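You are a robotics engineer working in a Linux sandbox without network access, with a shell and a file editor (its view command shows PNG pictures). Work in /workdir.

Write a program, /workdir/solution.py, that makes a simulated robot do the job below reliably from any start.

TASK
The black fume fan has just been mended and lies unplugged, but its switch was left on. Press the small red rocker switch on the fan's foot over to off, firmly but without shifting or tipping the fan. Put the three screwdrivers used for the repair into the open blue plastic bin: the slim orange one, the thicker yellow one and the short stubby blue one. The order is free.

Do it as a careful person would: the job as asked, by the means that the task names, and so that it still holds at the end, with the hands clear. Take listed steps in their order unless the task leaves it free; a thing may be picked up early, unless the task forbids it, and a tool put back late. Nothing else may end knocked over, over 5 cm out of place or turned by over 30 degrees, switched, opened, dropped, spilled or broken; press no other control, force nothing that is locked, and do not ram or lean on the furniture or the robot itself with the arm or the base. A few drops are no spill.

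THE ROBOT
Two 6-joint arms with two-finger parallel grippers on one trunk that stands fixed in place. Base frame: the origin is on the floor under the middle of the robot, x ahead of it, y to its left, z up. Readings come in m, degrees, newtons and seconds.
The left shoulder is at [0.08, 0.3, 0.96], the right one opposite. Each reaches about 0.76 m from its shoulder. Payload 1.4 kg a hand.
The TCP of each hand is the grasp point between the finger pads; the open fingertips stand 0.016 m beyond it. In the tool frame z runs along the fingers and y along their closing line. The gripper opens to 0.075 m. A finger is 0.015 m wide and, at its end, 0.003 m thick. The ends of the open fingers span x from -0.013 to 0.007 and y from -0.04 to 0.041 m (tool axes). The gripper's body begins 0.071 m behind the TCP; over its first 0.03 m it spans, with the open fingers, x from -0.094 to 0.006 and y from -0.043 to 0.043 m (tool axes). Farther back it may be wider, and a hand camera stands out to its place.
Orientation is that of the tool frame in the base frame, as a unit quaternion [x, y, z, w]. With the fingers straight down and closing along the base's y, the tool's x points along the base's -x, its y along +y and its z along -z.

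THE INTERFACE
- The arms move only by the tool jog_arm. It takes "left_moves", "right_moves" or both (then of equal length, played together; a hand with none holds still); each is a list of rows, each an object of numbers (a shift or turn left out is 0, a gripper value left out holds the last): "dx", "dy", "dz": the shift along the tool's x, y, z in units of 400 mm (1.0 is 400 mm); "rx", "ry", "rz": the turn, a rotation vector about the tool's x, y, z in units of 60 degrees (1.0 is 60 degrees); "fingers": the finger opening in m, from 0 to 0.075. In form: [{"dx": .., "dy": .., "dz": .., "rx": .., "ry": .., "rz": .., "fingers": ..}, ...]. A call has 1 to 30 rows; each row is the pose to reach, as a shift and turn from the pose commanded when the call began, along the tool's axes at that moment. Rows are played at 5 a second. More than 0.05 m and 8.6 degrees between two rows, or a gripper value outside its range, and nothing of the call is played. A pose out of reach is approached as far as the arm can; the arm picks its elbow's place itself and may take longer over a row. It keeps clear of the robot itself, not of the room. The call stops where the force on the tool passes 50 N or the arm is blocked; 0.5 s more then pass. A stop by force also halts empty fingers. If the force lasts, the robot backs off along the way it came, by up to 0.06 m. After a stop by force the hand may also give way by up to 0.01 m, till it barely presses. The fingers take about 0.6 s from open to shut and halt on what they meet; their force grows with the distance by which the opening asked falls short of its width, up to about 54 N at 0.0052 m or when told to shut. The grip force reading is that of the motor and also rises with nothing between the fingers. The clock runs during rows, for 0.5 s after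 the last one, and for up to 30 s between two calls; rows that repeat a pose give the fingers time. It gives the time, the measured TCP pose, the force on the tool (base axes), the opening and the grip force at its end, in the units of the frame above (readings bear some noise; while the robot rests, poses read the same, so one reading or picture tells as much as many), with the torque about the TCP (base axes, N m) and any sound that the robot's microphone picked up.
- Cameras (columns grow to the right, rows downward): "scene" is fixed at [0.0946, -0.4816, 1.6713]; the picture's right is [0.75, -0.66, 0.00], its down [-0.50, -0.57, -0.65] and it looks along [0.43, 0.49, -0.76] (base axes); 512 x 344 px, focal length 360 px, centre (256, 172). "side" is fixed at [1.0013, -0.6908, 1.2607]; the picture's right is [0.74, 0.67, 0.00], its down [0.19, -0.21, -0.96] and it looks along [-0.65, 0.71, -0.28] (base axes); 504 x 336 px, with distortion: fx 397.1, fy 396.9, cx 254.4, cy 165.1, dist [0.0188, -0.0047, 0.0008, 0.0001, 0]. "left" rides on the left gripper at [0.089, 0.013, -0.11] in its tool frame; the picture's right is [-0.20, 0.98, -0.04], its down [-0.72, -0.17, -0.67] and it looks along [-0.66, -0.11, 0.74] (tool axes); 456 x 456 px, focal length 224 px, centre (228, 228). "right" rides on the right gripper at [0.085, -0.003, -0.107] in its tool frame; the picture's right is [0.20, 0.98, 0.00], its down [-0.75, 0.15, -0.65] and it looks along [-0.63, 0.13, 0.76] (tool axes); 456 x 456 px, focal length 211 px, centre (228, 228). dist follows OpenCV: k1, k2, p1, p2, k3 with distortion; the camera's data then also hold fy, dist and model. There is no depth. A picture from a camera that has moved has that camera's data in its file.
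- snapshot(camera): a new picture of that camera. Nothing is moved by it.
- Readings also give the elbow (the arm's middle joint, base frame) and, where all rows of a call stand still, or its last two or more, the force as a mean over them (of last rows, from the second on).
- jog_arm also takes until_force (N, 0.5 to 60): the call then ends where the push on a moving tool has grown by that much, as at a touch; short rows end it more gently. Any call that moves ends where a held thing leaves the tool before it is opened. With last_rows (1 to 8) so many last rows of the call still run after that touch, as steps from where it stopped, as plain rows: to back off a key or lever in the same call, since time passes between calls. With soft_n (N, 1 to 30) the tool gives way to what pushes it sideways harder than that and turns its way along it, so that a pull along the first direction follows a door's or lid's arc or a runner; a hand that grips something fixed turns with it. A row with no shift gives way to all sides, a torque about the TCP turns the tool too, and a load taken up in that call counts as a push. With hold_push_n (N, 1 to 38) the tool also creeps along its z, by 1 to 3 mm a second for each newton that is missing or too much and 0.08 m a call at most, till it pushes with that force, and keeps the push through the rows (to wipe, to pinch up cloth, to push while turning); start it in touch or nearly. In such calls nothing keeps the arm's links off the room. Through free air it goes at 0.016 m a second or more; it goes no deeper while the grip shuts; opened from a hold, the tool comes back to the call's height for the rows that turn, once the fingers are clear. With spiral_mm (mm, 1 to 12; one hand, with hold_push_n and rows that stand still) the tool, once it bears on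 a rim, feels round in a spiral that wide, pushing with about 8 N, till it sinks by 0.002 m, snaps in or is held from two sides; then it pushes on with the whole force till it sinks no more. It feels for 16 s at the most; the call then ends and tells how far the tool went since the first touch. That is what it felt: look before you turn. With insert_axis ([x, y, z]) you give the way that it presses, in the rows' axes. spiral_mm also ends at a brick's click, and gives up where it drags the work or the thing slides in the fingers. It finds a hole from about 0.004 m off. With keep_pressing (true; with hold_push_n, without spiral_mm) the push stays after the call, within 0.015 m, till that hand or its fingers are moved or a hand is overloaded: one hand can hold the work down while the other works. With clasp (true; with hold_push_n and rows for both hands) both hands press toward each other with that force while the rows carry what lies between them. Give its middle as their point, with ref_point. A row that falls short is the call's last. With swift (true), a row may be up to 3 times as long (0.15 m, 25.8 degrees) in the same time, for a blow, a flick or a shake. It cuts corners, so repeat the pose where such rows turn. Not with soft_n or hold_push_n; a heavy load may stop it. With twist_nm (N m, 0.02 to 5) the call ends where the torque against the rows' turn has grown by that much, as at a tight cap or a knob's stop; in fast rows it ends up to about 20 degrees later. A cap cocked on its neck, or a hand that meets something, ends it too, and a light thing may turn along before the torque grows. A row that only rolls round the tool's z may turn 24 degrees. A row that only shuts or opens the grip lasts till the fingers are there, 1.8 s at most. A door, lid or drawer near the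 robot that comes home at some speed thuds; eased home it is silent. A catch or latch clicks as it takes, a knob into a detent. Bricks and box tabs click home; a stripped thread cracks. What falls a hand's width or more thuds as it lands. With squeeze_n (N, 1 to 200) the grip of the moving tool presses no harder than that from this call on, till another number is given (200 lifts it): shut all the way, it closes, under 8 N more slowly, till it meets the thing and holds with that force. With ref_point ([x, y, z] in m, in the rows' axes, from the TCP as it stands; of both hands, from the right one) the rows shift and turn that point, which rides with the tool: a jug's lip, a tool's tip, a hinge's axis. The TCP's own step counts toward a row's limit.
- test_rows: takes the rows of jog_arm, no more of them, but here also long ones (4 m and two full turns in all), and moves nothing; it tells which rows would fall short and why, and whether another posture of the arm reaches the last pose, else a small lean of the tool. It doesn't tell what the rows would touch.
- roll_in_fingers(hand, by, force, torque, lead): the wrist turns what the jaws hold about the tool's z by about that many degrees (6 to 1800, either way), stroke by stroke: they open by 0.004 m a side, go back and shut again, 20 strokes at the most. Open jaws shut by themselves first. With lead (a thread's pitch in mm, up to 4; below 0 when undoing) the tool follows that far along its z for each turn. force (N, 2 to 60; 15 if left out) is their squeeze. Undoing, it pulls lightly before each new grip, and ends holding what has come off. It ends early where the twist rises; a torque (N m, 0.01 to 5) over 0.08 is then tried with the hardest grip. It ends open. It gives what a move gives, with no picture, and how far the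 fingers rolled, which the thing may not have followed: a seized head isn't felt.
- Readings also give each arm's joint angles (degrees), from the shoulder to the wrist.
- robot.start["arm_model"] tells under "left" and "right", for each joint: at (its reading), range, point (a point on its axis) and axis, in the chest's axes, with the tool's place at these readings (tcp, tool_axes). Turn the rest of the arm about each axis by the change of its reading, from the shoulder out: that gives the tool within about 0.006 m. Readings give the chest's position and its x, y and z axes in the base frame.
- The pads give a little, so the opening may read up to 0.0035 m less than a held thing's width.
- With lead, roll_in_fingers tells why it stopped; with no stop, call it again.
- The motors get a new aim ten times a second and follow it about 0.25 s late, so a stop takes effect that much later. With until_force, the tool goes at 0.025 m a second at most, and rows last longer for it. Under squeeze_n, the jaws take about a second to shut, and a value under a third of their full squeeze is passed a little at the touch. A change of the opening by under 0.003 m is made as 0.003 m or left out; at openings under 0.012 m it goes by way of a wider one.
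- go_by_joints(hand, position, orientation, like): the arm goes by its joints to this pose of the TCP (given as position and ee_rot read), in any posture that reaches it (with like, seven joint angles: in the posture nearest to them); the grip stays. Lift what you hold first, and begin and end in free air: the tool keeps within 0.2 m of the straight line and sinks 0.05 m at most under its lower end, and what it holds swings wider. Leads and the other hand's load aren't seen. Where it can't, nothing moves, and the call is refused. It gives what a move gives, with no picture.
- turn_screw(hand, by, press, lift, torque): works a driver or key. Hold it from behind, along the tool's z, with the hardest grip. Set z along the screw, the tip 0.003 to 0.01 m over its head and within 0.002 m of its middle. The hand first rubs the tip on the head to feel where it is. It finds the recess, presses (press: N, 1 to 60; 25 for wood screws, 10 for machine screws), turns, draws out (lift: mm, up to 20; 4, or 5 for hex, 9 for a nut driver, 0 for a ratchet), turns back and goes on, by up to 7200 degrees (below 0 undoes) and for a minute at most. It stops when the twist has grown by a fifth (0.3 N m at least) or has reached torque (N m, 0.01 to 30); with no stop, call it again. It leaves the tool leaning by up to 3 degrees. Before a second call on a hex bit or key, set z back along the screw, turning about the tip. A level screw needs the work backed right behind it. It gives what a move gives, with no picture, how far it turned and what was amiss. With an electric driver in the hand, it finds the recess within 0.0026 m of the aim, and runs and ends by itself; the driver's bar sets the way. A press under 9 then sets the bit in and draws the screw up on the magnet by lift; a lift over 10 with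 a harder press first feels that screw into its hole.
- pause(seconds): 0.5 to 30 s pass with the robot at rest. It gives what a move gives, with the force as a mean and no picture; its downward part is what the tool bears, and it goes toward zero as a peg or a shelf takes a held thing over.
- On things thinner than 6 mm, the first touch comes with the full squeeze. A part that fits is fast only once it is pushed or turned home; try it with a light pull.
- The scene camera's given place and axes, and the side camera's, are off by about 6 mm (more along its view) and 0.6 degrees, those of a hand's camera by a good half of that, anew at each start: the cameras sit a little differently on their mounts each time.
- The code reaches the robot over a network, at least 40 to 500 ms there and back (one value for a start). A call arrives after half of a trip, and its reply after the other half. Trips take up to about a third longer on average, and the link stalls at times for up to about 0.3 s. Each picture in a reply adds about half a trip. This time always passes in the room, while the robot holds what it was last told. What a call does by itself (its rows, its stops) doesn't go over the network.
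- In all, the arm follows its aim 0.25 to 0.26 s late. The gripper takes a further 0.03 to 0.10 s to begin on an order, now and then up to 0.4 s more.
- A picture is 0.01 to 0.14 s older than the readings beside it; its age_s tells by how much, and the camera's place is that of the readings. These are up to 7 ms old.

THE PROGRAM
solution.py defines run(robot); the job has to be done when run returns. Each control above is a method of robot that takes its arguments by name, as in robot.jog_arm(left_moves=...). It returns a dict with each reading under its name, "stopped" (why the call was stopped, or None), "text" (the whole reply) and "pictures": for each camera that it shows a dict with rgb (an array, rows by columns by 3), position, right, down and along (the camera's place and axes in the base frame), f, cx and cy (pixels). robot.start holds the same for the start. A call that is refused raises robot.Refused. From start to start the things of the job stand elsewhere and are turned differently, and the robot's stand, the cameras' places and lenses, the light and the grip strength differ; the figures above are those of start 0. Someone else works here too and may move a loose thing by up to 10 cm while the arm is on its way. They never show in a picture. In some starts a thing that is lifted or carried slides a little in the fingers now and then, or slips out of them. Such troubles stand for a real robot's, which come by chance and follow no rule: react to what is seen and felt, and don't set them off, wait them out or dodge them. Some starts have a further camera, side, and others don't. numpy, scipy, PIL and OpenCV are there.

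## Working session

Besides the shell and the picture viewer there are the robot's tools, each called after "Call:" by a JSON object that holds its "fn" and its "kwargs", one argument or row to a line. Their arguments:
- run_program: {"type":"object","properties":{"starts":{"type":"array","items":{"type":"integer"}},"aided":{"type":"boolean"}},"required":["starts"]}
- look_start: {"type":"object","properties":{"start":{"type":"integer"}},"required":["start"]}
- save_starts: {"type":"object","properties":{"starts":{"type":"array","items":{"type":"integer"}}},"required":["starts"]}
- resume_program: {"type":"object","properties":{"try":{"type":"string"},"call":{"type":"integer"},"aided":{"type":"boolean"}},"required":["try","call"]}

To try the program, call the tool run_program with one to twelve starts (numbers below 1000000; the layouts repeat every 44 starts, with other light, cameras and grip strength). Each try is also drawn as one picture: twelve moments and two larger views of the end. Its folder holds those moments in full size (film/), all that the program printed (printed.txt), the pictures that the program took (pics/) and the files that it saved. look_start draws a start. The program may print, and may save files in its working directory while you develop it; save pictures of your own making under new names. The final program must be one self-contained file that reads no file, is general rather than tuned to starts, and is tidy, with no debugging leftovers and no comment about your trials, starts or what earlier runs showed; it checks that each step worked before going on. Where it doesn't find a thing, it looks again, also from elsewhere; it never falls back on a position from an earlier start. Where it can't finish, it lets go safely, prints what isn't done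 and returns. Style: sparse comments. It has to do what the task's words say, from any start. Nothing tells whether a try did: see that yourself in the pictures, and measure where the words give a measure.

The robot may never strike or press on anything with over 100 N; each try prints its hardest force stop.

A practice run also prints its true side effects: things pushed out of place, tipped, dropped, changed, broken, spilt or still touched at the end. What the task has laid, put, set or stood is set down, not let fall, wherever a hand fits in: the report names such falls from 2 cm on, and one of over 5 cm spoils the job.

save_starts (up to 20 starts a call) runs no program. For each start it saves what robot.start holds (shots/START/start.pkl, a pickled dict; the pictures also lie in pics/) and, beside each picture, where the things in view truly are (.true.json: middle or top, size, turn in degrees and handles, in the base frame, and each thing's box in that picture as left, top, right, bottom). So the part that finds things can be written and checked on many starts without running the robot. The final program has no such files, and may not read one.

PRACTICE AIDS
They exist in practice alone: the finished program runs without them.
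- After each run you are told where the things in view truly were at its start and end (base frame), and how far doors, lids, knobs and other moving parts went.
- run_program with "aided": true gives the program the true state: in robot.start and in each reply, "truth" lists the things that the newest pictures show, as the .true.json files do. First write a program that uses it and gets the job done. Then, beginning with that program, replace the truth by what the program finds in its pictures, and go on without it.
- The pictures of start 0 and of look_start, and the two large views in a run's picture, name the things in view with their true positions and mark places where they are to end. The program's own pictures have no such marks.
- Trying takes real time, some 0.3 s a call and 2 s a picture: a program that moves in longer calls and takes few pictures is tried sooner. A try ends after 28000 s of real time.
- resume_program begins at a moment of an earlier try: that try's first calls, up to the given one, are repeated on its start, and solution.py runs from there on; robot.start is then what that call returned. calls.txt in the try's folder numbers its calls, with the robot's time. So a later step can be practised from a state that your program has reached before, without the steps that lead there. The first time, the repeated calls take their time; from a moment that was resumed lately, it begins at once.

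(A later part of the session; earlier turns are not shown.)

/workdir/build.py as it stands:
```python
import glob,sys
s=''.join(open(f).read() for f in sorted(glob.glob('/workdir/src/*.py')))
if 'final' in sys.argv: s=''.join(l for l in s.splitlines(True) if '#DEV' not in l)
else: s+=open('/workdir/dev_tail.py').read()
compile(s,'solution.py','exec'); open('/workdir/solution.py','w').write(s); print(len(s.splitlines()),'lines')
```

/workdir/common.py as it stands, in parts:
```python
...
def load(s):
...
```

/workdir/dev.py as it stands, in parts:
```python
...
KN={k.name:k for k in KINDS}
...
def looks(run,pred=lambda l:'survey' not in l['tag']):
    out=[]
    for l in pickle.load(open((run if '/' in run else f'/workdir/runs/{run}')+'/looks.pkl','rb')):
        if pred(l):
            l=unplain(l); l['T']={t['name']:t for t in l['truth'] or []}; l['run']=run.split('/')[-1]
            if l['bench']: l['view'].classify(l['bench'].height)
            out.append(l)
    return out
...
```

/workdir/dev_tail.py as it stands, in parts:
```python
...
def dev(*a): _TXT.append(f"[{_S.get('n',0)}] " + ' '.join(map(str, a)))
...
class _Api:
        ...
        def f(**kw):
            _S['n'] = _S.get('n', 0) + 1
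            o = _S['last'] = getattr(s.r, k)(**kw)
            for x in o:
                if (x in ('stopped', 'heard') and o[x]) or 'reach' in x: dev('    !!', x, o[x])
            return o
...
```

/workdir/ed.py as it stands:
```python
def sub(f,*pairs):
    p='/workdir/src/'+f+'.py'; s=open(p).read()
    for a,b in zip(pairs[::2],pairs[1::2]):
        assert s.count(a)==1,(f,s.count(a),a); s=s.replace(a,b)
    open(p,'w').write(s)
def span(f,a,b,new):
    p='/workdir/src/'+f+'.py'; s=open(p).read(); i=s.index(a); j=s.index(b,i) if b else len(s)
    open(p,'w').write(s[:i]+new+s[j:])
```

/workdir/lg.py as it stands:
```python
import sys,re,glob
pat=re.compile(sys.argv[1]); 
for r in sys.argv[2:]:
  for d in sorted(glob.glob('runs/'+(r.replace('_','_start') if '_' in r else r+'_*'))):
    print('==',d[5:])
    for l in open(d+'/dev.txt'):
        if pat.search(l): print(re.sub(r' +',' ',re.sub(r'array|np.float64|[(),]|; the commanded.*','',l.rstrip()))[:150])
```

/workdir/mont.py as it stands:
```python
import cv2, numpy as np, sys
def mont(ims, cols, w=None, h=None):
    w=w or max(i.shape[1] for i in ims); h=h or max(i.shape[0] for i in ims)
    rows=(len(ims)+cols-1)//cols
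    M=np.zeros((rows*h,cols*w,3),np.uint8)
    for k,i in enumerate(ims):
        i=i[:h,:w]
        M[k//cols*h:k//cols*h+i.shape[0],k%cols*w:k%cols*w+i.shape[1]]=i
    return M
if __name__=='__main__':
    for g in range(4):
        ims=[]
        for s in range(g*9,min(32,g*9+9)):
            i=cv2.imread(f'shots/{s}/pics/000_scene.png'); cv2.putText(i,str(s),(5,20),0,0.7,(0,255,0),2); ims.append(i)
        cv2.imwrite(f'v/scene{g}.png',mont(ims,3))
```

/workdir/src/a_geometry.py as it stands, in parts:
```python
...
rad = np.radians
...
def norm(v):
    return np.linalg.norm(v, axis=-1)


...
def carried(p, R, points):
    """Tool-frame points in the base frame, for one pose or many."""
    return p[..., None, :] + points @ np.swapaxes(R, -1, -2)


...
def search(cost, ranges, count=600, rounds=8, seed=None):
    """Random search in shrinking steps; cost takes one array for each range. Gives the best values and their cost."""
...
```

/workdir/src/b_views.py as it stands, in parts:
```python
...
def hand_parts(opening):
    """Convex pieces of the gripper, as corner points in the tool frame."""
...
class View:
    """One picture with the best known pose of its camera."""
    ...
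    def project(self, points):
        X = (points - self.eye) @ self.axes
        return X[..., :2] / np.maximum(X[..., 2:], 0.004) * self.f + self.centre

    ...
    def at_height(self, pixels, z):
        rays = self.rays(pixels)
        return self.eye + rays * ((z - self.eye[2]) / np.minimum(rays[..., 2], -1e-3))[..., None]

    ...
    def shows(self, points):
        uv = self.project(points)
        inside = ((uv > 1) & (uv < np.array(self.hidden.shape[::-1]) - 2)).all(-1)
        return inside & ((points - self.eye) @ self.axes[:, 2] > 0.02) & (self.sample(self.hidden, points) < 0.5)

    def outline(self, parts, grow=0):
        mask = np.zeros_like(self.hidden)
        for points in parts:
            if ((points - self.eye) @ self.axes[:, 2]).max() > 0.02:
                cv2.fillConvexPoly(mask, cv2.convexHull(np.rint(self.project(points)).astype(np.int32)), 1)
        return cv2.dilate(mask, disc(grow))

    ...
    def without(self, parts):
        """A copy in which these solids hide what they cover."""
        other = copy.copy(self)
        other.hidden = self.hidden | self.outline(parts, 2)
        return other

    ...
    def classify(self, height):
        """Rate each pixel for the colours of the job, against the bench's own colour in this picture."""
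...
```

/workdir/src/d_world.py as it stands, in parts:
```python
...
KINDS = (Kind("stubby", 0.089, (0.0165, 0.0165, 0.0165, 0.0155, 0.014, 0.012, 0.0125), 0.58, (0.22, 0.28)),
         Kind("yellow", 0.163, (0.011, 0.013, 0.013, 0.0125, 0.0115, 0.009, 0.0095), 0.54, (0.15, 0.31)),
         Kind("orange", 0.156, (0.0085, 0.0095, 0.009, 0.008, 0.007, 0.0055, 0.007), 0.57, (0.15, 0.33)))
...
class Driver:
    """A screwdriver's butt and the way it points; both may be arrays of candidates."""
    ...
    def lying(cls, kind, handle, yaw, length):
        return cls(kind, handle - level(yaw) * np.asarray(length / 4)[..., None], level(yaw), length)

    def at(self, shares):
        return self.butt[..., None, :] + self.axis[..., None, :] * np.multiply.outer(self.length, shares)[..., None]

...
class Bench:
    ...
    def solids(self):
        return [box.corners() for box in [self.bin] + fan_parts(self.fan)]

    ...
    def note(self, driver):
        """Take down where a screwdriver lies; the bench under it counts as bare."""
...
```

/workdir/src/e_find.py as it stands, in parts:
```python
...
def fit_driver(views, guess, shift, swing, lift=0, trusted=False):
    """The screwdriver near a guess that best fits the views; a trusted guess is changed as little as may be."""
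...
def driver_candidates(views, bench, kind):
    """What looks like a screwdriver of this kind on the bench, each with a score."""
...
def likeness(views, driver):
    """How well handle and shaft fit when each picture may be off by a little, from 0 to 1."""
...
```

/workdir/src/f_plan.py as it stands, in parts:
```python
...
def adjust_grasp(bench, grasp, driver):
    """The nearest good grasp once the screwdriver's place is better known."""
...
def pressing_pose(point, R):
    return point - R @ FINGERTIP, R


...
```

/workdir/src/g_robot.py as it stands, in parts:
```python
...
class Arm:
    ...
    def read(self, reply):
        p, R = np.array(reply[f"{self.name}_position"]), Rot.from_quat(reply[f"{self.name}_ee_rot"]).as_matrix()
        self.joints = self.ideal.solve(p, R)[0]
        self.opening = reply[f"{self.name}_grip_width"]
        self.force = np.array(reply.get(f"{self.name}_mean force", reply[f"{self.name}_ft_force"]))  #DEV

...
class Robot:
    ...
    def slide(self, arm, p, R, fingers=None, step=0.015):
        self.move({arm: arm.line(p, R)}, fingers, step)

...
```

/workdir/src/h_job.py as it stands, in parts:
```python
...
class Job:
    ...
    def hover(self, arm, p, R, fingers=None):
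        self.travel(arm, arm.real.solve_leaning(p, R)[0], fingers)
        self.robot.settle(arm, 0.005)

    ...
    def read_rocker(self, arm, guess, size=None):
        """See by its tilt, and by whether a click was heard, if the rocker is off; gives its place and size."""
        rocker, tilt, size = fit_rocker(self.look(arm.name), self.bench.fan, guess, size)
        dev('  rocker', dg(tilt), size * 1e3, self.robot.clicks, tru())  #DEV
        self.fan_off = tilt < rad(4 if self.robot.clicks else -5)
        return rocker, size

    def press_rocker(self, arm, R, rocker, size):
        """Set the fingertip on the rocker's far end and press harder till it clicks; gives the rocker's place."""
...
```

View /workdir/v/a.png

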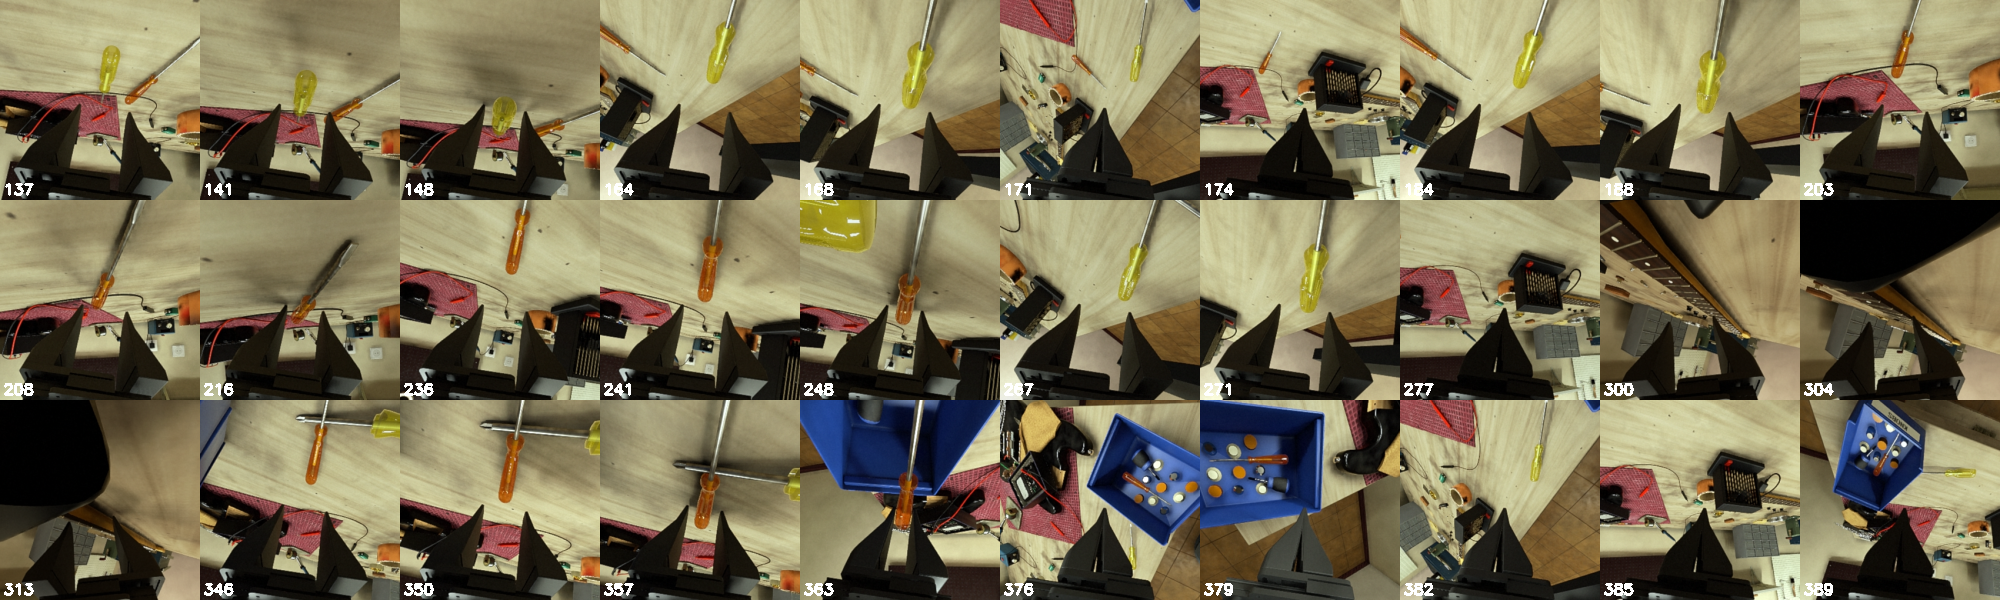

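Call:
{"fn": "run_program", "kwargs": {
  "starts": [7054,8816],
  "aided": true
}}

```text
start 7054: the program ran to its end; ended at 421 s after 199 calls; force stops 0; side effects: none; picture: runs/033_start7054/film.png
truly, at the start (base frame, m): fume fan switch middle [0.604, 0.163, 0.801], turned to 12.0 degrees (shut -12.0, open 12.0); fume fan middle [0.636, 0.208, 0.846], turned -90.0 degrees; flat screwdriver middle [0.682, 0.037, 0.784], turned -116.0 degrees; knob bin middle [0.592, -0.279, 0.833], turned 2.0 degrees; stubby screwdriver middle [0.538, -0.023, 0.791], turned 25.0 degrees; cross-head screwdriver middle [0.699, -0.079, 0.79], turned 4.0 degrees; skirted knob middle [0.559, -0.305, 0.787], turned 143.0 degrees; dome knob middle [0.558, -0.341, 0.789], turned 2.0 degrees; barrel knob middle [0.56, -0.27, 0.787], turned -76.0 degrees; dome knob middle [0.59, -0.261, 0.789], turned -29.0 degrees; barrel knob middle [0.594, -0.301, 0.787], turned -170.0 degrees; skirted knob middle [0.598, -0.346, 0.787], turned 49.0 degrees; dome knob middle [0.625, -0.308, 0.789], turned -123.0 degrees; skirted knob middle [0.626, -0.261, 0.787], turned 18.0 degrees; barrel knob middle [0.626, -0.35, 0.787], turned 96.0 degrees; fan rotor middle [0.636, 0.208, 0.852], turned to 0.0 degrees (shut 0.0, open 360.0)
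truly, at the end (base frame, m): fume fan middle [0.636, 0.208, 0.846], turned -90.0 degrees; flat screwdriver middle [0.594, -0.3, 0.801], turned -109.0 degrees; knob bin middle [0.592, -0.279, 0.833], turned 2.0 degrees; stubby screwdriver middle [0.607, -0.227, 0.795], turned -83.0 degrees; cross-head screwdriver middle [0.614, -0.289, 0.795], turned 80.0 degrees; dome knob middle [0.553, -0.34, 0.789], turned 1.0 degrees; skirted knob middle [0.559, -0.305, 0.787], turned 143.0 degrees; barrel knob middle [0.56, -0.27, 0.787], turned -76.0 degrees; barrel knob middle [0.59, -0.3, 0.787], turned -171.0 degrees
truly, parts that move: fume fan switch turns from -12 (shut) to 12 (open) degrees: 12 at the start, -12 to 12 on the way, -12 at the end; fan rotor turns from 0 (shut) to 360 (open) degrees: 0 at the start, 0 to 0 on the way, 0 at the end

start 8816: the program ran to its end; ended at 705 s after 329 calls; force stops 0; side effects: none; picture: runs/033_start8816/film.png
truly, at the start (base frame, m): fume fan middle [0.638, 0.216, 0.921], turned -89.0 degrees; flat screwdriver middle [0.656, 0.0, 0.853], turned 169.0 degrees; knob bin middle [0.551, -0.341, 0.906], turned -107.0 degrees; stubby screwdriver middle [0.515, 0.117, 0.862], turned -165.0 degrees; cross-head screwdriver middle [0.693, -0.068, 0.86], turned 2.0 degrees; barrel knob middle [0.468, -0.352, 0.857], turned -13.0 degrees; skirted knob middle [0.482, -0.324, 0.857], turned -60.0 degrees; dome knob middle [0.5, -0.285, 0.86], turned -107.0 degrees; dome knob middle [0.511, -0.365, 0.86], turned 128.0 degrees; barrel knob middle [0.528, -0.335, 0.857], turned 81.0 degrees; skirted knob middle [0.536, -0.299, 0.857], turned 34.0 degrees; fan rotor middle [0.638, 0.216, 0.928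], turned to 0.0 degrees (shut 0.0, open 360.0); fume fan plug middle [0.658, 0.354, 0.865], turned -81.0 degrees; fume fan cord middle [0.659, 0.309, 0.879]; barrel knob middle [0.57, -0.311, 0.857], turned 175.0 degrees; dome knob middle [0.569, -0.344, 0.86], turned -138.0 degrees
truly, at the end (base frame, m): fume fan switch middle [0.607, 0.163, 0.873], turned to -12.0 degrees (shut -12.0, open 12.0); fume fan middle [0.64, 0.216, 0.921], turned -88.0 degrees; flat screwdriver middle [0.536, -0.356, 0.862], turned 153.0 degrees; knob bin middle [0.551, -0.341, 0.906], turned -107.0 degrees; stubby screwdriver middle [0.595, -0.337, 0.866], turned 161.0 degrees; cross-head screwdriver middle [0.545, -0.321, 0.872], turned -17.0 degrees; barrel knob middle [0.468, -0.352, 0.857], turned -13.0 degrees; skirted knob middle [0.481, -0.325, 0.857], turned -59.0 degrees; dome knob middle [0.511, -0.365, 0.86], turned 128.0 degrees; dome knob middle [0.5, -0.283, 0.86], turned -106.0 degrees; barrel knob middle [0.528, -0.337, 0.857], turned 81.0 degrees; skirted knob middle [0.536, -0.299, 0.857], turned 34.0 degrees; dome knob middle [0.569, -0.344, 0.86], turned -138.0 degrees; barrel knob middle [0.57, -0.31, 0.857], turned 175.0 degrees; fan rotor middle [0.639, 0.216, 0.928], turned to -0.0 degrees (shut 0.0, open 360.0); fume fan plug middle [0.658, 0.354, 0.865], turned -81.0 degrees
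truly, parts that move: fan rotor turns from 0 (shut) to 360 (open) degrees: 0 at the start, 0 to 0.1 on the way, -0 at the end; fume fan switch turns from -12 (shut) to 12 (open) degrees: 12 at the start, -12 to 12 on the way, -12 at the end; range dial turns from 0 (shut) to 240 (open) degrees: 0 at the start, 0 to 0 on the way, 0 at the end
```

```bash
cd /workdir && cat dev.py | cut -c1-220; cat runs/032_start7054/pics/189_right.json | tr -d ' \n' | cut -c1-500; echo; python lg.py 'FAIL|seen|aim' 033 | cut -c1-110
```

```text
import glob, pickle, sys, time
from common import load
from mont import mont
exec(''.join(open(f).read() for f in sorted(glob.glob('/workdir/src/*.py'))))
np.set_printoptions(precision=1,suppress=True,linewidth=200)
SURV={int(f.split('start')[1].split('/')[0]):f for f in glob.glob('/workdir/runs/007_*/log.pkl')}
def rd(r,h): return np.array(r[h+'_position']),Rot.from_quat(r[h+'_ee_rot']).as_matrix()
def show(ims,cols,name='v/a.png',gamma=1):
    M=mont([np.ascontiguousarray(i[...,::-1]) if i.ndim==3 else np.dstack([i]*3) for i in ims],cols)
    cv2.imwrite(name,((M/255.)**gamma*255).astype('uint8'))
def survey(f,cal=True):
    L=pickle.load(open(f,'rb')); st=L[0][1]
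    arms={h:Arm(h,st) for h in('left','right')}
    V=[]
    for t,r in L:
        if t=='snap':
            (h,p),=r['pictures'].items(); v=View(p); v.name=h
            if h in arms: a=arms[h]; a.read(r); v.ride(a,a.joints,a.opening)
            V.append(v)
    for a in arms.values():
        e=a.eye; centre_camera(a,[v for v in V if v.arm is a]); a.shift=a.eye-e
    for v in V:
        if v.arm: v.ride(v.arm,v.joints,v.opening)
    T={t['name']:t for _,r in L for t in r['truth']}
    X=calibrate(list(arms.values()),V) if cal else None
    return arms,V,T,X
NAMES=dict(stubby='stubby screwdriver',yellow='cross-head screwdriver',orange='flat screwdriver')
def truth_driver(k,T,h):
    t=T[NAMES[k.name]]; a=level(rad(t['yaw'])); L=t['size'][0]
    return Driver(k,np.r_[t['centre'][:2],h+k.radius]-a*L/2,a,L)
def truth_bench(T):
    b=T['knob bin']; f=T['fume fan']
    W=Bench(b['foot_top_z'][0],None,None,None); W.felt=W.height
    W.bin=Box(np.r_[b['centre'][:2],W.height],rad(b['yaw']-90),np.array(b['size'])[[1,0,2]])
    W.fan=Box(np.r_[f['centre'][:2],W.height],rad(f['yaw']+90),np.array(f['size'])[[1,0,2]])
    W.lying={k:truth_driver(k,T,W.height) for k in KINDS if NAMES[k.name] in T}
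    if 'fume fan switch' in T: W.switch=np.array(T['fume fan switch']['centre'])
    return W
def shot(s):
    d,T=load(s); arms={h:Arm(h,d) for h in('left','right')}
    return arms,truth_bench(T),T
dg=lambda *a: tuple(int(round(np.degrees(x))) for x in a)
import os
def cached(s):
    f=f'/workdir/cache/{s}.pkl'; os.makedirs('/workdir/cache',exist_ok=True)
    if not os.path.exists(f): pickle.dump(survey(SURV[s]),open(f,'wb'))
    return pickle.load(open(f,'rb'))
def crop(v,c,r,n=250,boxes=(),img=None,lines=(),gamma=.6):
    uv=v.project(c); k=n/2/(r*v.f/max((c-v.eye)@v.axes[:,2],.05)); sg=-1 if v.arm else 1
    A=np.array([[sg*k,0,n/2-sg*k*uv[0]],[0,sg*k,n/2-sg*k*uv[1]]])
    im=cv2.warpAffine(v.rgb if img is None else (np.dstack([img,img,np.maximum(img,v.hidden*.5)])*255).astype('uint8'),A,(n,n),flags=cv2.INTER_LINEAR)
    if img is None: im=((im/255.)**gamma*255).astype('uint8')
    pr=lambda P:(v.project(P)@A[:,:2].T+A[:,2]).round().astype(np.int32)
    for b,col in zip(boxes,[(0,255,0),(255,0,0),(255,255,0)]):
        cv2.polylines(im,list(pr(b.corners())[BOX_EDGES]),False,col)
    for l,col in zip(lines,[(0,255,0),(255,0,255),(0,255,255)]*3): cv2.polylines(im,[pr(l)],False,col)
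    return im
KN={k.name:k for k in KINDS}
def unplain(o):
    if isinstance(o,tuple) and len(o)==3 and isinstance(o[0],str) and o[0]=='@':
        c=globals()[o[1]]; x=c.__new__(c); x.__dict__.update(unplain(o[2]))
        if c is View: x.log=np.log(cv2.GaussianBlur(x.rgb.astype(np.float32),(0,0),0.6)+10)
        return x
    if isinstance(o,str) and o[:1]=='@': return KN[o[1:]]
    if isinstance(o,dict): return {unplain(k):unplain(v) for k,v in o.items()}
    if isinstance(o,list): return [unplain(v) for v in o]
    return o
def looks(run,pred=lambda l:'survey' not in l['tag']):
    out=[]
    for l in pickle.load(open((run if '/' in run else f'/workdir/runs/{run}')+'/looks.pkl','rb')):
        if pred(l):
            l=unplain(l); l['T']={t['name']:t for t in l['truth'] or []}; l['run']=run.split('/')[-1]
            if l['bench']: l['view'].classify(l['bench'].height)
            out.append(l)
    return out
def full(v,txt='',n=342,boxes=(),lines=(),img=None,pts=()):
    im=(((v.rgb/255.)**.7*255) if img is None else np.dstack([img,img,np.maximum(img,v.hidden*.5)])*255).astype('uint8')
    pr=lambda P:v.project(P).clip(-3000,3000).round().astype(np.int32)
    for b,col in zip(boxes,[(0,255,0),(255,0,0),(255,255,0)]): cv2.polylines(im,list(pr(b.corners())[BOX_EDGES]),False,col)
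    for l,col in zip(lines,[(0,255,0),(255,0,255),(0,255,255)]*3): cv2.polylines(im,[pr(l)],False,col); [cv2.circle(im,p.tolist(),3,col) for p in pr(l)]
    for p in pts: cv2.circle(im,pr(p).tolist(),3,(0,255,0),-1)
    if v.arm: im=im[::-1,::-1]
    im=cv2.resize(im,(n,n*im.shape[0]//im.shape[1]),interpolation=cv2.INTER_AREA); cv2.putText(im,txt,(2,14),0,.5,(255,255,255)); return im
KNOBS=np.array([(-17,35),(-18,-2),(-10,-33),(31,33),(23,1),(25,-35),(68,4),(73,33),(62,-37)])/1e3
def top(W,n=2000,txt=''):
    im=np.full((320,480,3),255,np.uint8); pr=lambda p:(int(240+p[0]*n),int(160-p[1]*n))
    h=W.bin.size/2-W.wall; cv2.rectangle(im,pr(-h),pr(h),(0,0,255))
    for k in W.knobs: cv2.circle(im,pr(k),int(.011*n),(120,120,120),-1)
    for k,d in W.stowed.items():
        col=dict(stubby=(0,0,160),yellow=(200,180,0),orange=(255,90,0))[k.name]; cv2.line(im,pr(d.butt),pr(d.at([1])[0]),col,2)
        for c,r in zip(*d.spheres()): cv2.circle(im,pr(c),int(r*n),col,2)
    im=cv2.resize(im,(240,160),interpolation=cv2.INTER_AREA); cv2.putText(im,txt,(2,12),0,.45,(0,0,0)); return im

def dcrop(v,D,txt='',n=200,r=.07,img=None):
    d=D[0]; c=d.at([.35])[0]; im=crop(v,c,r*d.length/.13,n,img=img); r=r*d.length/.13
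    uv=v.project(c); k=n/2/(r*v.f/max((c-v.eye)@v.axes[:,2],.05)); sg=-1 if v.arm else 1
    pr=lambda P:((v.project(P)-uv)*sg*k+n/2).clip(-3000,3000).round().astype(np.int32)
    S=unit(np.random.default_rng(0).normal(size=(300,3)))
    for d,col in zip(D,[(0,255,0),(0,255,255)]):
        m=np.zeros((n,n),np.uint8)
        for cc,rr in list(zip(*d.spheres()))[:7]: cv2.fillConvexPoly(m,cv2.convexHull(pr(cc+rr*S)),1)
        cv2.drawContours(im,cv2.findContours(m,cv2.RETR_EXTERNAL,cv2.CHAIN_APPROX_NONE)[0],-1,col); cv2.circle(im,pr(d.at([1])[0]).tolist(),3,col)
    cv2.putText(im,txt,(2,12),0,.42,(255,255,255)); return im
def setz(d,z): return vector(*d.handle[:2],z)
def rings(d):
    k=d.kind; e=.007/k.length; c=d.at(np.linspace(e,k.collar-e,7)); s=unit(np.cross(d.axis,UP)); u=np.cross(s,d.axis); a=np.linspace(0,2*np.pi,20)[:,None]
    return [c[i]+k.radii[i]*(np.cos(a)*s+np.sin(a)*u) for i in (1,6)]+[d.at([0,1])]
{"position":[0.5575,-0.1431,0.881],"right":[-0.759,0.5482,-0.3513],"down":[-0.2199,0.292,0.9308],"along":[0.6128,0.7837,-0.1011],"f":218.7,"cx":228.0,"cy":228.0,"age_s":0.089}

== 033_start7054
[19] seen stubby 0.79 [525. -29.] 24
[19] seen yellow 0.82 [661. -78.] 4
[19] seen orange 0.64 [708. 84.] -118
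[46] aim 0.89 [-4.3 -0.6 0. ] 0 82
[50] aim 0.9 [ 3.3 0.8 -4.9] 0 82
[55] aim 0.87 [-3. -3. -3.9] 0 82
[90] aim 0.9 [ 4.8 -0.5 0. ] 0 172
[94] aim 0.88 [-0. -3.7 -0.7] 0 172
[102] aim 0.9 [ 1.7 1.1 -6.1] 1 172
[138] aim 0.83 [-15.7 -10.1 0. ] 0 146
[142] aim 0.82 [ 0.9 0.8 -0.5] -1 146
[150] aim 0.68 [ 3. -2.1 -1.4] -3 146
[165] aim 0.91 [ 5.2 -20.6 0. ] 3 153
[169] aim 0.71 [ 0.6 -0.9 5.6] -1 153
[174] aim 0.72 [-0.4 2. 2.3] 0 153
== 033_start8816
[19] seen stubby 0.84 [532. 123.] -165
[19] seen yellow 0.77 [644. -70.] 3
[19] seen orange 0.74 [692. -7.] 170
[41] FAILED the rocker did not go over
[53] seen stubby 0.77 [528. 124.] -163
[53] seen yellow 0.77 [646. -69.] 4
[53] seen orange 0.72 [690. -6.] 173
[85] aim 0.99 [-2.4 -1.8 0. ] -2 85
[89] aim 0.97 [-0.2 -2. -1.7] -1 85
[96] aim 0.91 [ 0.5 0.9 -5.4] 2 85
[132] aim 0.83 [ 2.7 -0.5 0. ] -1 160
[136] aim 0.87 [ 1. -1.8 0.5] 0 160
[142] aim 0.86 [ 1.6 -0.2 -1.6] -1 160
[158] aim 0.81 [-2.4 4.6 0. ] -2 152
[162] aim 0.88 [-3. 5.3 -2.8] -2 152
[170] aim 0.09 [ 0. 0. -0.] -4 152
[170] FAILED the yellow screwdriver is not where it was
[182] seen yellow 0.67 [ 524. -120.] -66
[182] seen orange 0.71 [690. -5.] 172
[184] aim 0.77 [-3.9 3.4 0. ] -1 162
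[188] aim 0.09 [-0. 0. -0.] -6 162
[188] FAILED the yellow screwdriver is not where it was
[200] seen yellow 0.54 [ 524. -120.] -66
[200] seen orange 0.7 [691. -6.] 172
[202] aim 0.84 [ 0.6 -1. 0. ] -1 155
[206] aim 0.89 [-0.7 -0.1 9.4] 2 155
[211] aim 0.86 [ 2.9 1.9 -2.2] 2 155
[227] aim 0.78 [ 7.4 -3.6 0. ] 0 160
[231] aim 0.83 [1.1 0.4 1. ] 1 160
[236] aim 0.86 [-0.4 0.3 -0.5] 0 160
[269] aim 0.69 [-2.3 -0.6 0. ] -1 153
[273] aim 0.79 [ 0.6 -2.2 -1.1] 0 153
[278] aim 0.81 [ 0.3 -1.1 0. ] 0 153
[282] FAILED the yellow screwdriver slipped out of the fingers
[294] seen yellow 0.71 [ 510. -178.] -51
[296] aim 0.73 [-0.4 -2.9 0. ] 0 166
[300] aim 0.79 [-0.7 -1.4 -0.1] -1 166
[305] aim 0.79 [ 0.6 0.3 -0.6] 0 166
```

```bash
cd /workdir && python - <<'EOF'
import cv2,glob,numpy as np
ims=[cv2.resize(cv2.imread(glob.glob(f'runs/032_start7054/pics/{n:03d}_*.png')[0])[40:310,93:363],(380,380),interpolation=cv2.INTER_CUBIC) for n in (161,165,170,189,247)]
cv2.imwrite('v/a.png',np.hstack(ims))
EOF
```

```text
(no output)
```

View /workdir/v/a.png

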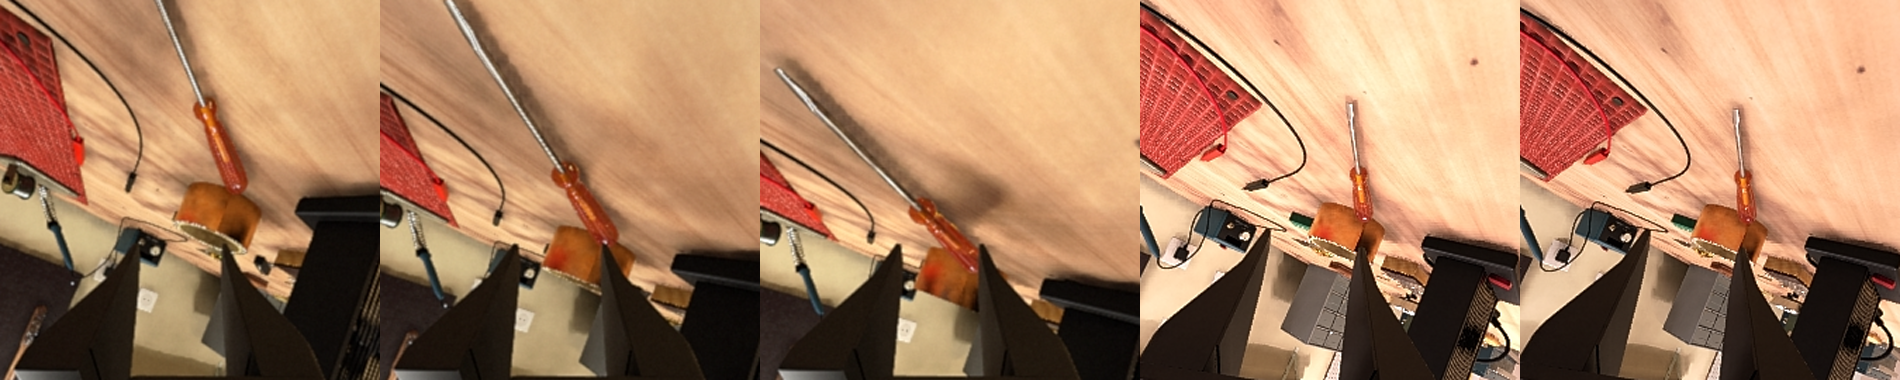

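```bash
cd /workdir && cat > t32.py <<'EOF'
from dev import *
import json
for l in looks('033_start8816',lambda l:l['n'] in (162,170,184,188)):
    v,B=l['view'],l['bench']; print(l['n'],[round(v.outline([p],2).mean(),2) for p in B.solids()], v.without(B.solids()).shows(B.lying[KN['yellow']].at([.1,.25,.5])))
def pic(f):
    p=json.load(open(f[:-3]+'json')); p['rgb']=cv2.imread(f)[...,::-1]; return View(p)
B=looks('033_start7054',lambda l:l['n']==138)[0]['bench']
for n in (189,247):
    v=pic(f'runs/032_start7054/pics/{n}_right.png'); v.classify(B.height); w=v.without(B.solids())
    d=Driver.lying(KN['orange'],np.array([.716,.067,B.height+.009]),rad(-114),.15); s=fit_driver([w],d,.03,rad(25))
    print(n,[round(v.outline([p],2).mean(),2) for p in B.solids()],round(likeness([w],s),2),s.handle*1e3)
B=looks('033_start8816',lambda l:l['n']==162)[0]['bench']
for n in (168,188,271):
    v=pic(f'runs/032_start8816/pics/{n}_right.png'); print(n,[round(v.outline([p],2).mean(),2) for p in B.solids()])
EOF
python t32.py; grep -n "outline(" src/*.py; sed -n 128,158p src/d_world.py; python lg.py 'rocker|tip |push|click|touch|stopp|FAIL' 033_8816 | cut -c1-130 | head -40
```

```text
162 [np.float64(0.05), np.float64(0.01), np.float64(0.03)] [ True  True  True]
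170 [np.float64(1.0), np.float64(0.01), np.float64(0.04)] [False False False]
184 [np.float64(0.0), np.float64(0.01), np.float64(0.02)] [ True  True  True]
188 [np.float64(1.0), np.float64(0.01), np.float64(0.03)] [False False False]
189 [np.float64(0.57), np.float64(0.01), np.float64(0.03)] 0.09 [722.5  91.7 780.5]
247 [np.float64(0.6), np.float64(0.01), np.float64(0.03)] 0.09 [711.2  55.9 780.5]
168 [np.float64(1.0), np.float64(0.01), np.float64(0.03)]
188 [np.float64(1.0), np.float64(0.01), np.float64(0.03)]
271 [np.float64(0.75), np.float64(0.01), np.float64(0.03)]
src/b_views.py:59:    def outline(self, parts, grow=0):
src/b_views.py:76:        other.hidden = self.hidden | self.outline(parts, 2)
src/b_views.py:84:        self.hidden = self.outline([carried(self.tcp, self.tool, part) for part in hand_parts(opening)], 4)
src/e_find.py:65:    mask = (view.colours["blue"] > 0.5) * view.outline([near.corners()]) * (1 - view.hidden)

    def solids(self):
        return [box.corners() for box in [self.bin] + fan_parts(self.fan)]

    def room(self, spheres, in_bin=False):
        """The least gap between spheres and the bin or the fan."""
        centres, radii = spheres
        if in_bin:
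            return (self.pit_distance(centres) - radii).min(-1)
        return (np.min([box.distance(centres) for box in [self.bin] + fan_parts(self.fan)], 0) - radii).min(-1)

    def others(self, kind, near):
        """Spheres for the other screwdrivers, and for the clutter near a point."""
        clutter = self.clutter[np.argsort(norm(self.clutter - near))[:50]]
        return joined([(clutter, np.full(len(clutter), 0.012))]
                      + [driver.spheres() for other, driver in self.lying.items() if other is not kind])

    def content(self):
        """Spheres for the knobs in the bin, and for the screwdrivers in it."""
        knobs = self.knobs, np.full(len(self.knobs), KNOB_RADIUS)
        return [(carried(*self.bin.frame, centres), radii)
                for centres, radii in (knobs, joined(driver.spheres() for driver in self.stowed.values()))]

    def note(self, driver):
        """Take down where a screwdriver lies; the bench under it counts as bare."""
        kind = driver.kind
        handle = vector(*driver.handle[:2], self.felt + 0.96 * kind.radius)
        self.lying[kind] = Driver.lying(kind, handle, bearing(driver.axis), driver.length)
        under = norm(plane(self.height)[..., None, :] - driver.spheres()[0]).min(-1) < 0.04
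        self.bare = self.bare | (under & self.extent)
        return self.lying[kind]
== 033_start8816
[22] rocker 11 [16.3 11. 3. ] 0 12.0 [0.638 0.216 0.921]
[28] touch 0.002 [ 0.8 -0.5 4.4] [-0. -0.7 3.2]
[29] touch 0.007 [ 1.4 -0.9 7.8] [0.1 0.1 3.6]
[30] tip [ 1.4 -0.9 0.8] miss [ 2.1 -1.8 0. ] h 31.8 2.4 [0.638 0.216 0.921]
[31] !! heard click
[36] touch 0.002 [ 0.7 -0.8 3.4] [ 1.1 -1.1 2.8]
[37] touch 0.007 [ 2. -0.8 7.5] [-0.4 0.1 2.7]
[38] tip [ 2. -0.8 0.5] miss [ 1.4 -1.5 0. ] h 32.3 2.0 [0.638 0.216 0.921]
[39] !! heard click
[41] rocker 11 [16.3 10.9 3. ] 2 12.0 [0.638 0.216 0.921]
[41] FAILED the rocker did not go over
[56] rocker 10 [17.1 10.5 3. ] 2 12.0 [0.638 0.216 0.921]
[60] touch 0.002 [ 1.7 -0.6 4. ] [ 0.8 -0.3 2.7]
[61] touch 0.007 [ 2.8 -1. 7.4] [-0.3 -0.6 3.4]
[62] tip [ 2.8 -1. 0.4] miss [ 4. -1.7 0. ] h 31.4 11.5 [0.639 0.216 0.921]
[68] touch 0.002 [ 0.7 -0. 3.9] [-0.6 -0.1 3. ]
[69] touch 0.007 [ 2.3 -0.7 8.7] [-0.5 -0.4 4.1]
[70] tip [ 2.3 -0.7 1.7] miss [ 1.3 -1.8 0. ] h 33.1 11.0 [0.64 0.216 0.921]
[71] push 3 [-0.1 0.2 -0.1] [-2. 0.6 3.3] 11.0 [0.64 0.216 0.921]
[72] push 4.5 [ 0.1 0.3 -0.8] [ 0.8 -0.6 4.3] 9.2 [0.64 0.216 0.921]
[73] !! heard click
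[73] push 6 [ 0.6 -0.5 -4.4] [-1.4 1.2 4.2] -12.0 [0.64 0.216 0.921]
[77] rocker -15 [17. 10.4 2.9] 3 -12.0 [0.64 0.216 0.921]
[95] touch 0.002 [0.5 0.8 5. ] [8.2 8.6 4. ]
[140] touch 0.002 [-0. 0.5 2.9] [8.3 4.1 3.3]
[141] touch 0.007 [0. 0.3 7.5] [9.1 4.6 4.6]
[168] touch 0.002 [ 0.6 -0.6 2.2] [9.5 1.8 4.8]
[169] touch 0.007 [ 0.4 -0.7 6.4] [5.8 0.6 5.7]
[170] FAILED the yellow screwdriver is not where it was
[188] FAILED the yellow screwdriver is not where it was
[210] touch 0.002 [0. 1.5 5.1] [-3.7 -1.4 0.1]
[234] touch 0.002 [-0.3 0.8 3.1] [8.4 5. 3.3]
[235] touch 0.007 [-0.2 0.7 7.4] [7.7 4.6 6.2]
[276] touch 0.002 [0.3 0.6 2. ] [6. 1.6 5. ]
[277] touch 0.007 [0.4 0.4 6.7] [8.2 2.2 6.5]
[282] !! stopped stopped in row 9 right hand: the held thing left the tool
[282] FAILED the yellow screwdriver slipped out of the fingers
[303] touch 0.002 [1. 0.4 1.7] [-0.4 -0.1 2. ]
[304] touch 0.007 [ 1.5 -0.4 5.9] [4.3 2. 5.4]
```

```bash
cd /workdir && cat ed.py | head -20; python - <<'EOF'
import re
def rep(f,a,b):
    s=open(f).read(); assert s.count(a)==1,(f,a,s.count(a)); open(f,'w').write(s.replace(a,b))
rep('src/b_views.py','''        mask = np.zeros_like(self.hidden)
        for points in parts:
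            if ((points - self.eye) @ self.axes[:, 2]).max() > 0.02:
                cv2.fillConvexPoly(mask, cv2.convexHull(np.rint(self.project(points)).astype(np.int32)), 1)
''','''        """A mask of convex solids, as far as they lie in front of the camera."""
        mask = np.zeros_like(self.hidden)
        for points in parts:
            depths = (points - self.eye) @ self.axes[:, 2] - 0.01
            front, back = np.nonzero(np.outer(depths > 0, depths <= 0))
            shares = depths[front] / (depths[front] - depths[back])
            seen = np.vstack([points[depths > 0], points[front] + shares[:, None] * (points[back] - points[front])])
            if len(seen):
                cv2.fillConvexPoly(mask, cv2.convexHull(np.rint(self.project(seen)).astype(np.int32)), 1)
''')
EOF
cat >> t32.py <<'EOF'
v=pic('runs/032_start8816/pics/300_left.png'); v.classify(B.height); w=v.without(B.solids())
for px in ((228,150),(200,130),(260,170)):
    c=v.at_height(px,B.height+.012); s=fit_driver([w],Driver.lying(KN['yellow'],c,0,.16),.03,np.pi); print(round(likeness([w],s),2),s.handle*1e3)
EOF
python t32.py | sed 's/np.float64//g'
python - <<'EOF'
import glob,re,numpy as np
far,seen=[],{}
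for f in glob.glob('/workdir/runs/0[23][0-9]_*/dev.txt'):
    if int(f.split('runs/')[1][:3])<22: continue
    for l in open(f):
        m=re.search(r' aim ([\d.]+) \[(.*?)\]',l)
        if m and float(m[2].split()[2])==0: far.append((float(m[1]),f.split('/')[3][:12],l.split()[0]))
        m=re.search(r' seen (\w+) ([\d.]+)',l)
        if m: seen.setdefault(m[1],[]).append(float(m[2]))
print(len(far),[x for x in sorted(far) if .3<x[0]<.69]); print(sum(x[0]<=.3 for x in far))
for k,v in seen.items(): print(k,len(v),sorted(v)[:14])
EOF
```

```text
def sub(f,*pairs):
    p='/workdir/src/'+f+'.py'; s=open(p).read()
    for a,b in zip(pairs[::2],pairs[1::2]):
        assert s.count(a)==1,(f,s.count(a),a); s=s.replace(a,b)
    open(p,'w').write(s)
def span(f,a,b,new):
    p='/workdir/src/'+f+'.py'; s=open(p).read(); i=s.index(a); j=s.index(b,i) if b else len(s)
    open(p,'w').write(s[:i]+new+s[j:])
162 [(0.0), (0.01), (0.03)] [ True  True  True]
170 [(0.0), (0.01), (0.04)] [ True  True  True]
184 [(0.0), (0.01), (0.02)] [ True  True  True]
188 [(0.0), (0.01), (0.03)] [ True  True  True]
189 [(0.0), (0.01), (0.03)] 0.73 [723.3  76.  780.5]
247 [(0.0), (0.01), (0.03)] 0.8 [723.3  79.7 780.5]
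168 [(0.0), (0.01), (0.03)]
188 [(0.0), (0.01), (0.03)]
271 [(0.0), (0.01), (0.03)]
0.49 [750.9 556.1 851.5]
0.45 [763.6 510.9 851.5]
0.52 [763.4 608.6 851.5]
285 [(0.67, '025_start91', '[118]')]
6
stubby 71 [0.61, 0.61, 0.64, 0.66, 0.68, 0.69, 0.7, 0.71, 0.72, 0.72, 0.72, 0.72, 0.72, 0.72]
yellow 80 [0.54, 0.6, 0.63, 0.63, 0.64, 0.65, 0.65, 0.66, 0.66, 0.67, 0.67, 0.68, 0.68, 0.68]
orange 84 [0.55, 0.6, 0.61, 0.61, 0.62, 0.63, 0.64, 0.64, 0.65, 0.65, 0.65, 0.65, 0.66, 0.66]
```

```bash
cd /workdir && python - <<'EOF'
from ed import sub, span
span('h_job','    def note_drivers(self, views):','                score, driver = max(found','''    def credit(self, driver):
        """Trust in a sighting: more near where a hand last saw the screwdriver, less where one looked in vain."""
        misses = sum(d.kind is driver.kind and norm(d.handle - driver.handle) < 0.025 for d in self.decoys)
        last = self.last_seen.get(driver.kind)
        nearness = 0 if last is None else 0.15 if norm(driver.handle - last.handle) < 0.15 else -0.06
        return nearness - 0.12 * misses

    def note_drivers(self, views):
        """Find the screwdrivers that are not in the bin yet; gives the kinds that are not seen."""
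        bench, missing = self.bench, set()
        bench.lying.clear()
        for kind in KINDS:
            if kind not in bench.stowed:
                found = [(score + self.credit(driver), driver)
                         for score, driver in driver_candidates(views, bench, kind) if score > 0.5]
''')
sub('h_job','        self.decoys = []\n','        self.decoys = []\n        self.last_seen = {}\n',
 'if score < (0.35 if close else 0.5):','if score < (0.35 if close else 0.57):',
 '''        grasp, cost = adjust_grasp(bench, grasp, bench.note(seen))
''','''        if score > 0.7:
            self.last_seen[kind] = seen
        grasp, cost = adjust_grasp(bench, grasp, bench.note(seen))
''',
 '''        robot.slide(arm, *grasp.hover(bench, driver))
''','''        robot.slide(arm, *grasp.hover(bench, driver))
        self.last_seen.pop(kind, None)
''',
 '''                bench.note(laid)
''','''                self.last_seen[kind] = bench.note(laid)
''',
 '''        clicks, end = robot.clicks, (size[0] / 2 + 0.0015) * inward
        for _ in range(4):
''','''        end = (size[0] / 2 + 0.0015) * inward
        for _ in range(4):
            clicks = robot.clicks
''')
EOF
python build.py && grep -n "note_drivers" dev_tail.py; sed -n 60,72p src/e_find.py; sed -n 25,43p src/e_find.py
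```

```text
1814 lines
48:    Job.note_drivers = lambda self, views: []


def blue_hull(view, near):
    """The filled convex outline of the largest blue patch within a box's outline."""
    hull = np.zeros_like(view.hidden)
    mask = (view.colours["blue"] > 0.5) * view.outline([near.corners()]) * (1 - view.hidden)
    patches = blobs(cv2.morphologyEx(mask, cv2.MORPH_OPEN, disc(1)), 60)
    if patches:
        pixels = np.vstack([patch for patch in patches if len(patch) > 0.2 * len(patches[0])])
        cv2.fillConvexPoly(hull, cv2.convexHull(pixels.astype(np.int32)), 1)
    return hull.astype(float)


def covering(view, evidence):
    """A function that sums the evidence inside the outline of boxes, as an area at the boxes' distance."""
    rows = np.arange(1, len(evidence), 3, dtype=np.float32)
    sums = np.cumsum(cv2.blur(evidence * (1 - view.hidden), (1, 3))[1::3], 1)

    def area(boxes):
        u, v = np.moveaxis(np.concatenate([view.project(box.corners())[:, BOX_EDGES] for box in boxes], 1), -1, 0)
        used = np.flatnonzero((rows > v.min()) & (rows < v.max()))
        (u0, u1), (v0, v1) = (a.T.astype(np.float32)[..., None] for a in (u, v))
        share = (rows[used] - v0) / (v1 - v0 + 1e-4)
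        column, missed = u0 + np.clip(share, 0, 1) * (u1 - u0), np.float32(1e7) * (np.abs(share - 0.5) > 0.5)
        left, right = (column + missed).min(0), (column - missed).max(0)
        first, last = (ndimage.map_coordinates(sums, [used + 0 * edge, edge + 0.5], order=1, mode="nearest")
                       for edge in (left, np.maximum(left, right)))
        return (last - first).sum(-1) * 3 / view.f ** 2

    return area
```

```bash
cd /workdir && python - <<'EOF'
from ed import sub, span
sub('h_job','''        end = (size[0] / 2 + 0.0015) * inward
        for _ in range(4):
            clicks = robot.clicks
''','''        clicks, end = robot.clicks, (size[0] / 2 + 0.0015) * inward
        for _ in range(4):
''',
'''        if not self.fan_off:
            rocker = self.press_rocker(arm, R, rocker, size)
            robot.slide(arm, *pressing_pose(rocker + standoff, R))
            self.read_rocker(arm, rocker, size)
''','''        for _ in range(2):
            if not self.fan_off:
                rocker = self.press_rocker(arm, R, rocker, size)
                robot.slide(arm, *pressing_pose(rocker + standoff, R))
                rocker = self.read_rocker(arm, rocker, size)[0]
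''')
EOF
python build.py; cat > t33.py <<'EOF'
from dev import *
ims=[]
for l in looks('033_start8816',lambda l:l['n'] in (22,162,170,202)):
    v=l['view']; new=v.outline([carried(v.tcp,v.tool,p) for p in hand_parts(v.opening)],4)
    print(l['n'],v.hidden.sum(),new.sum(),(v.hidden>new).sum(),(new>v.hidden).sum())
EOF
python t33.py
```

```text
1814 lines
22 42056 42056 0 0
162 54332 53673 659 0
170 52686 52686 0 0
202 52875 52875 0 0
```

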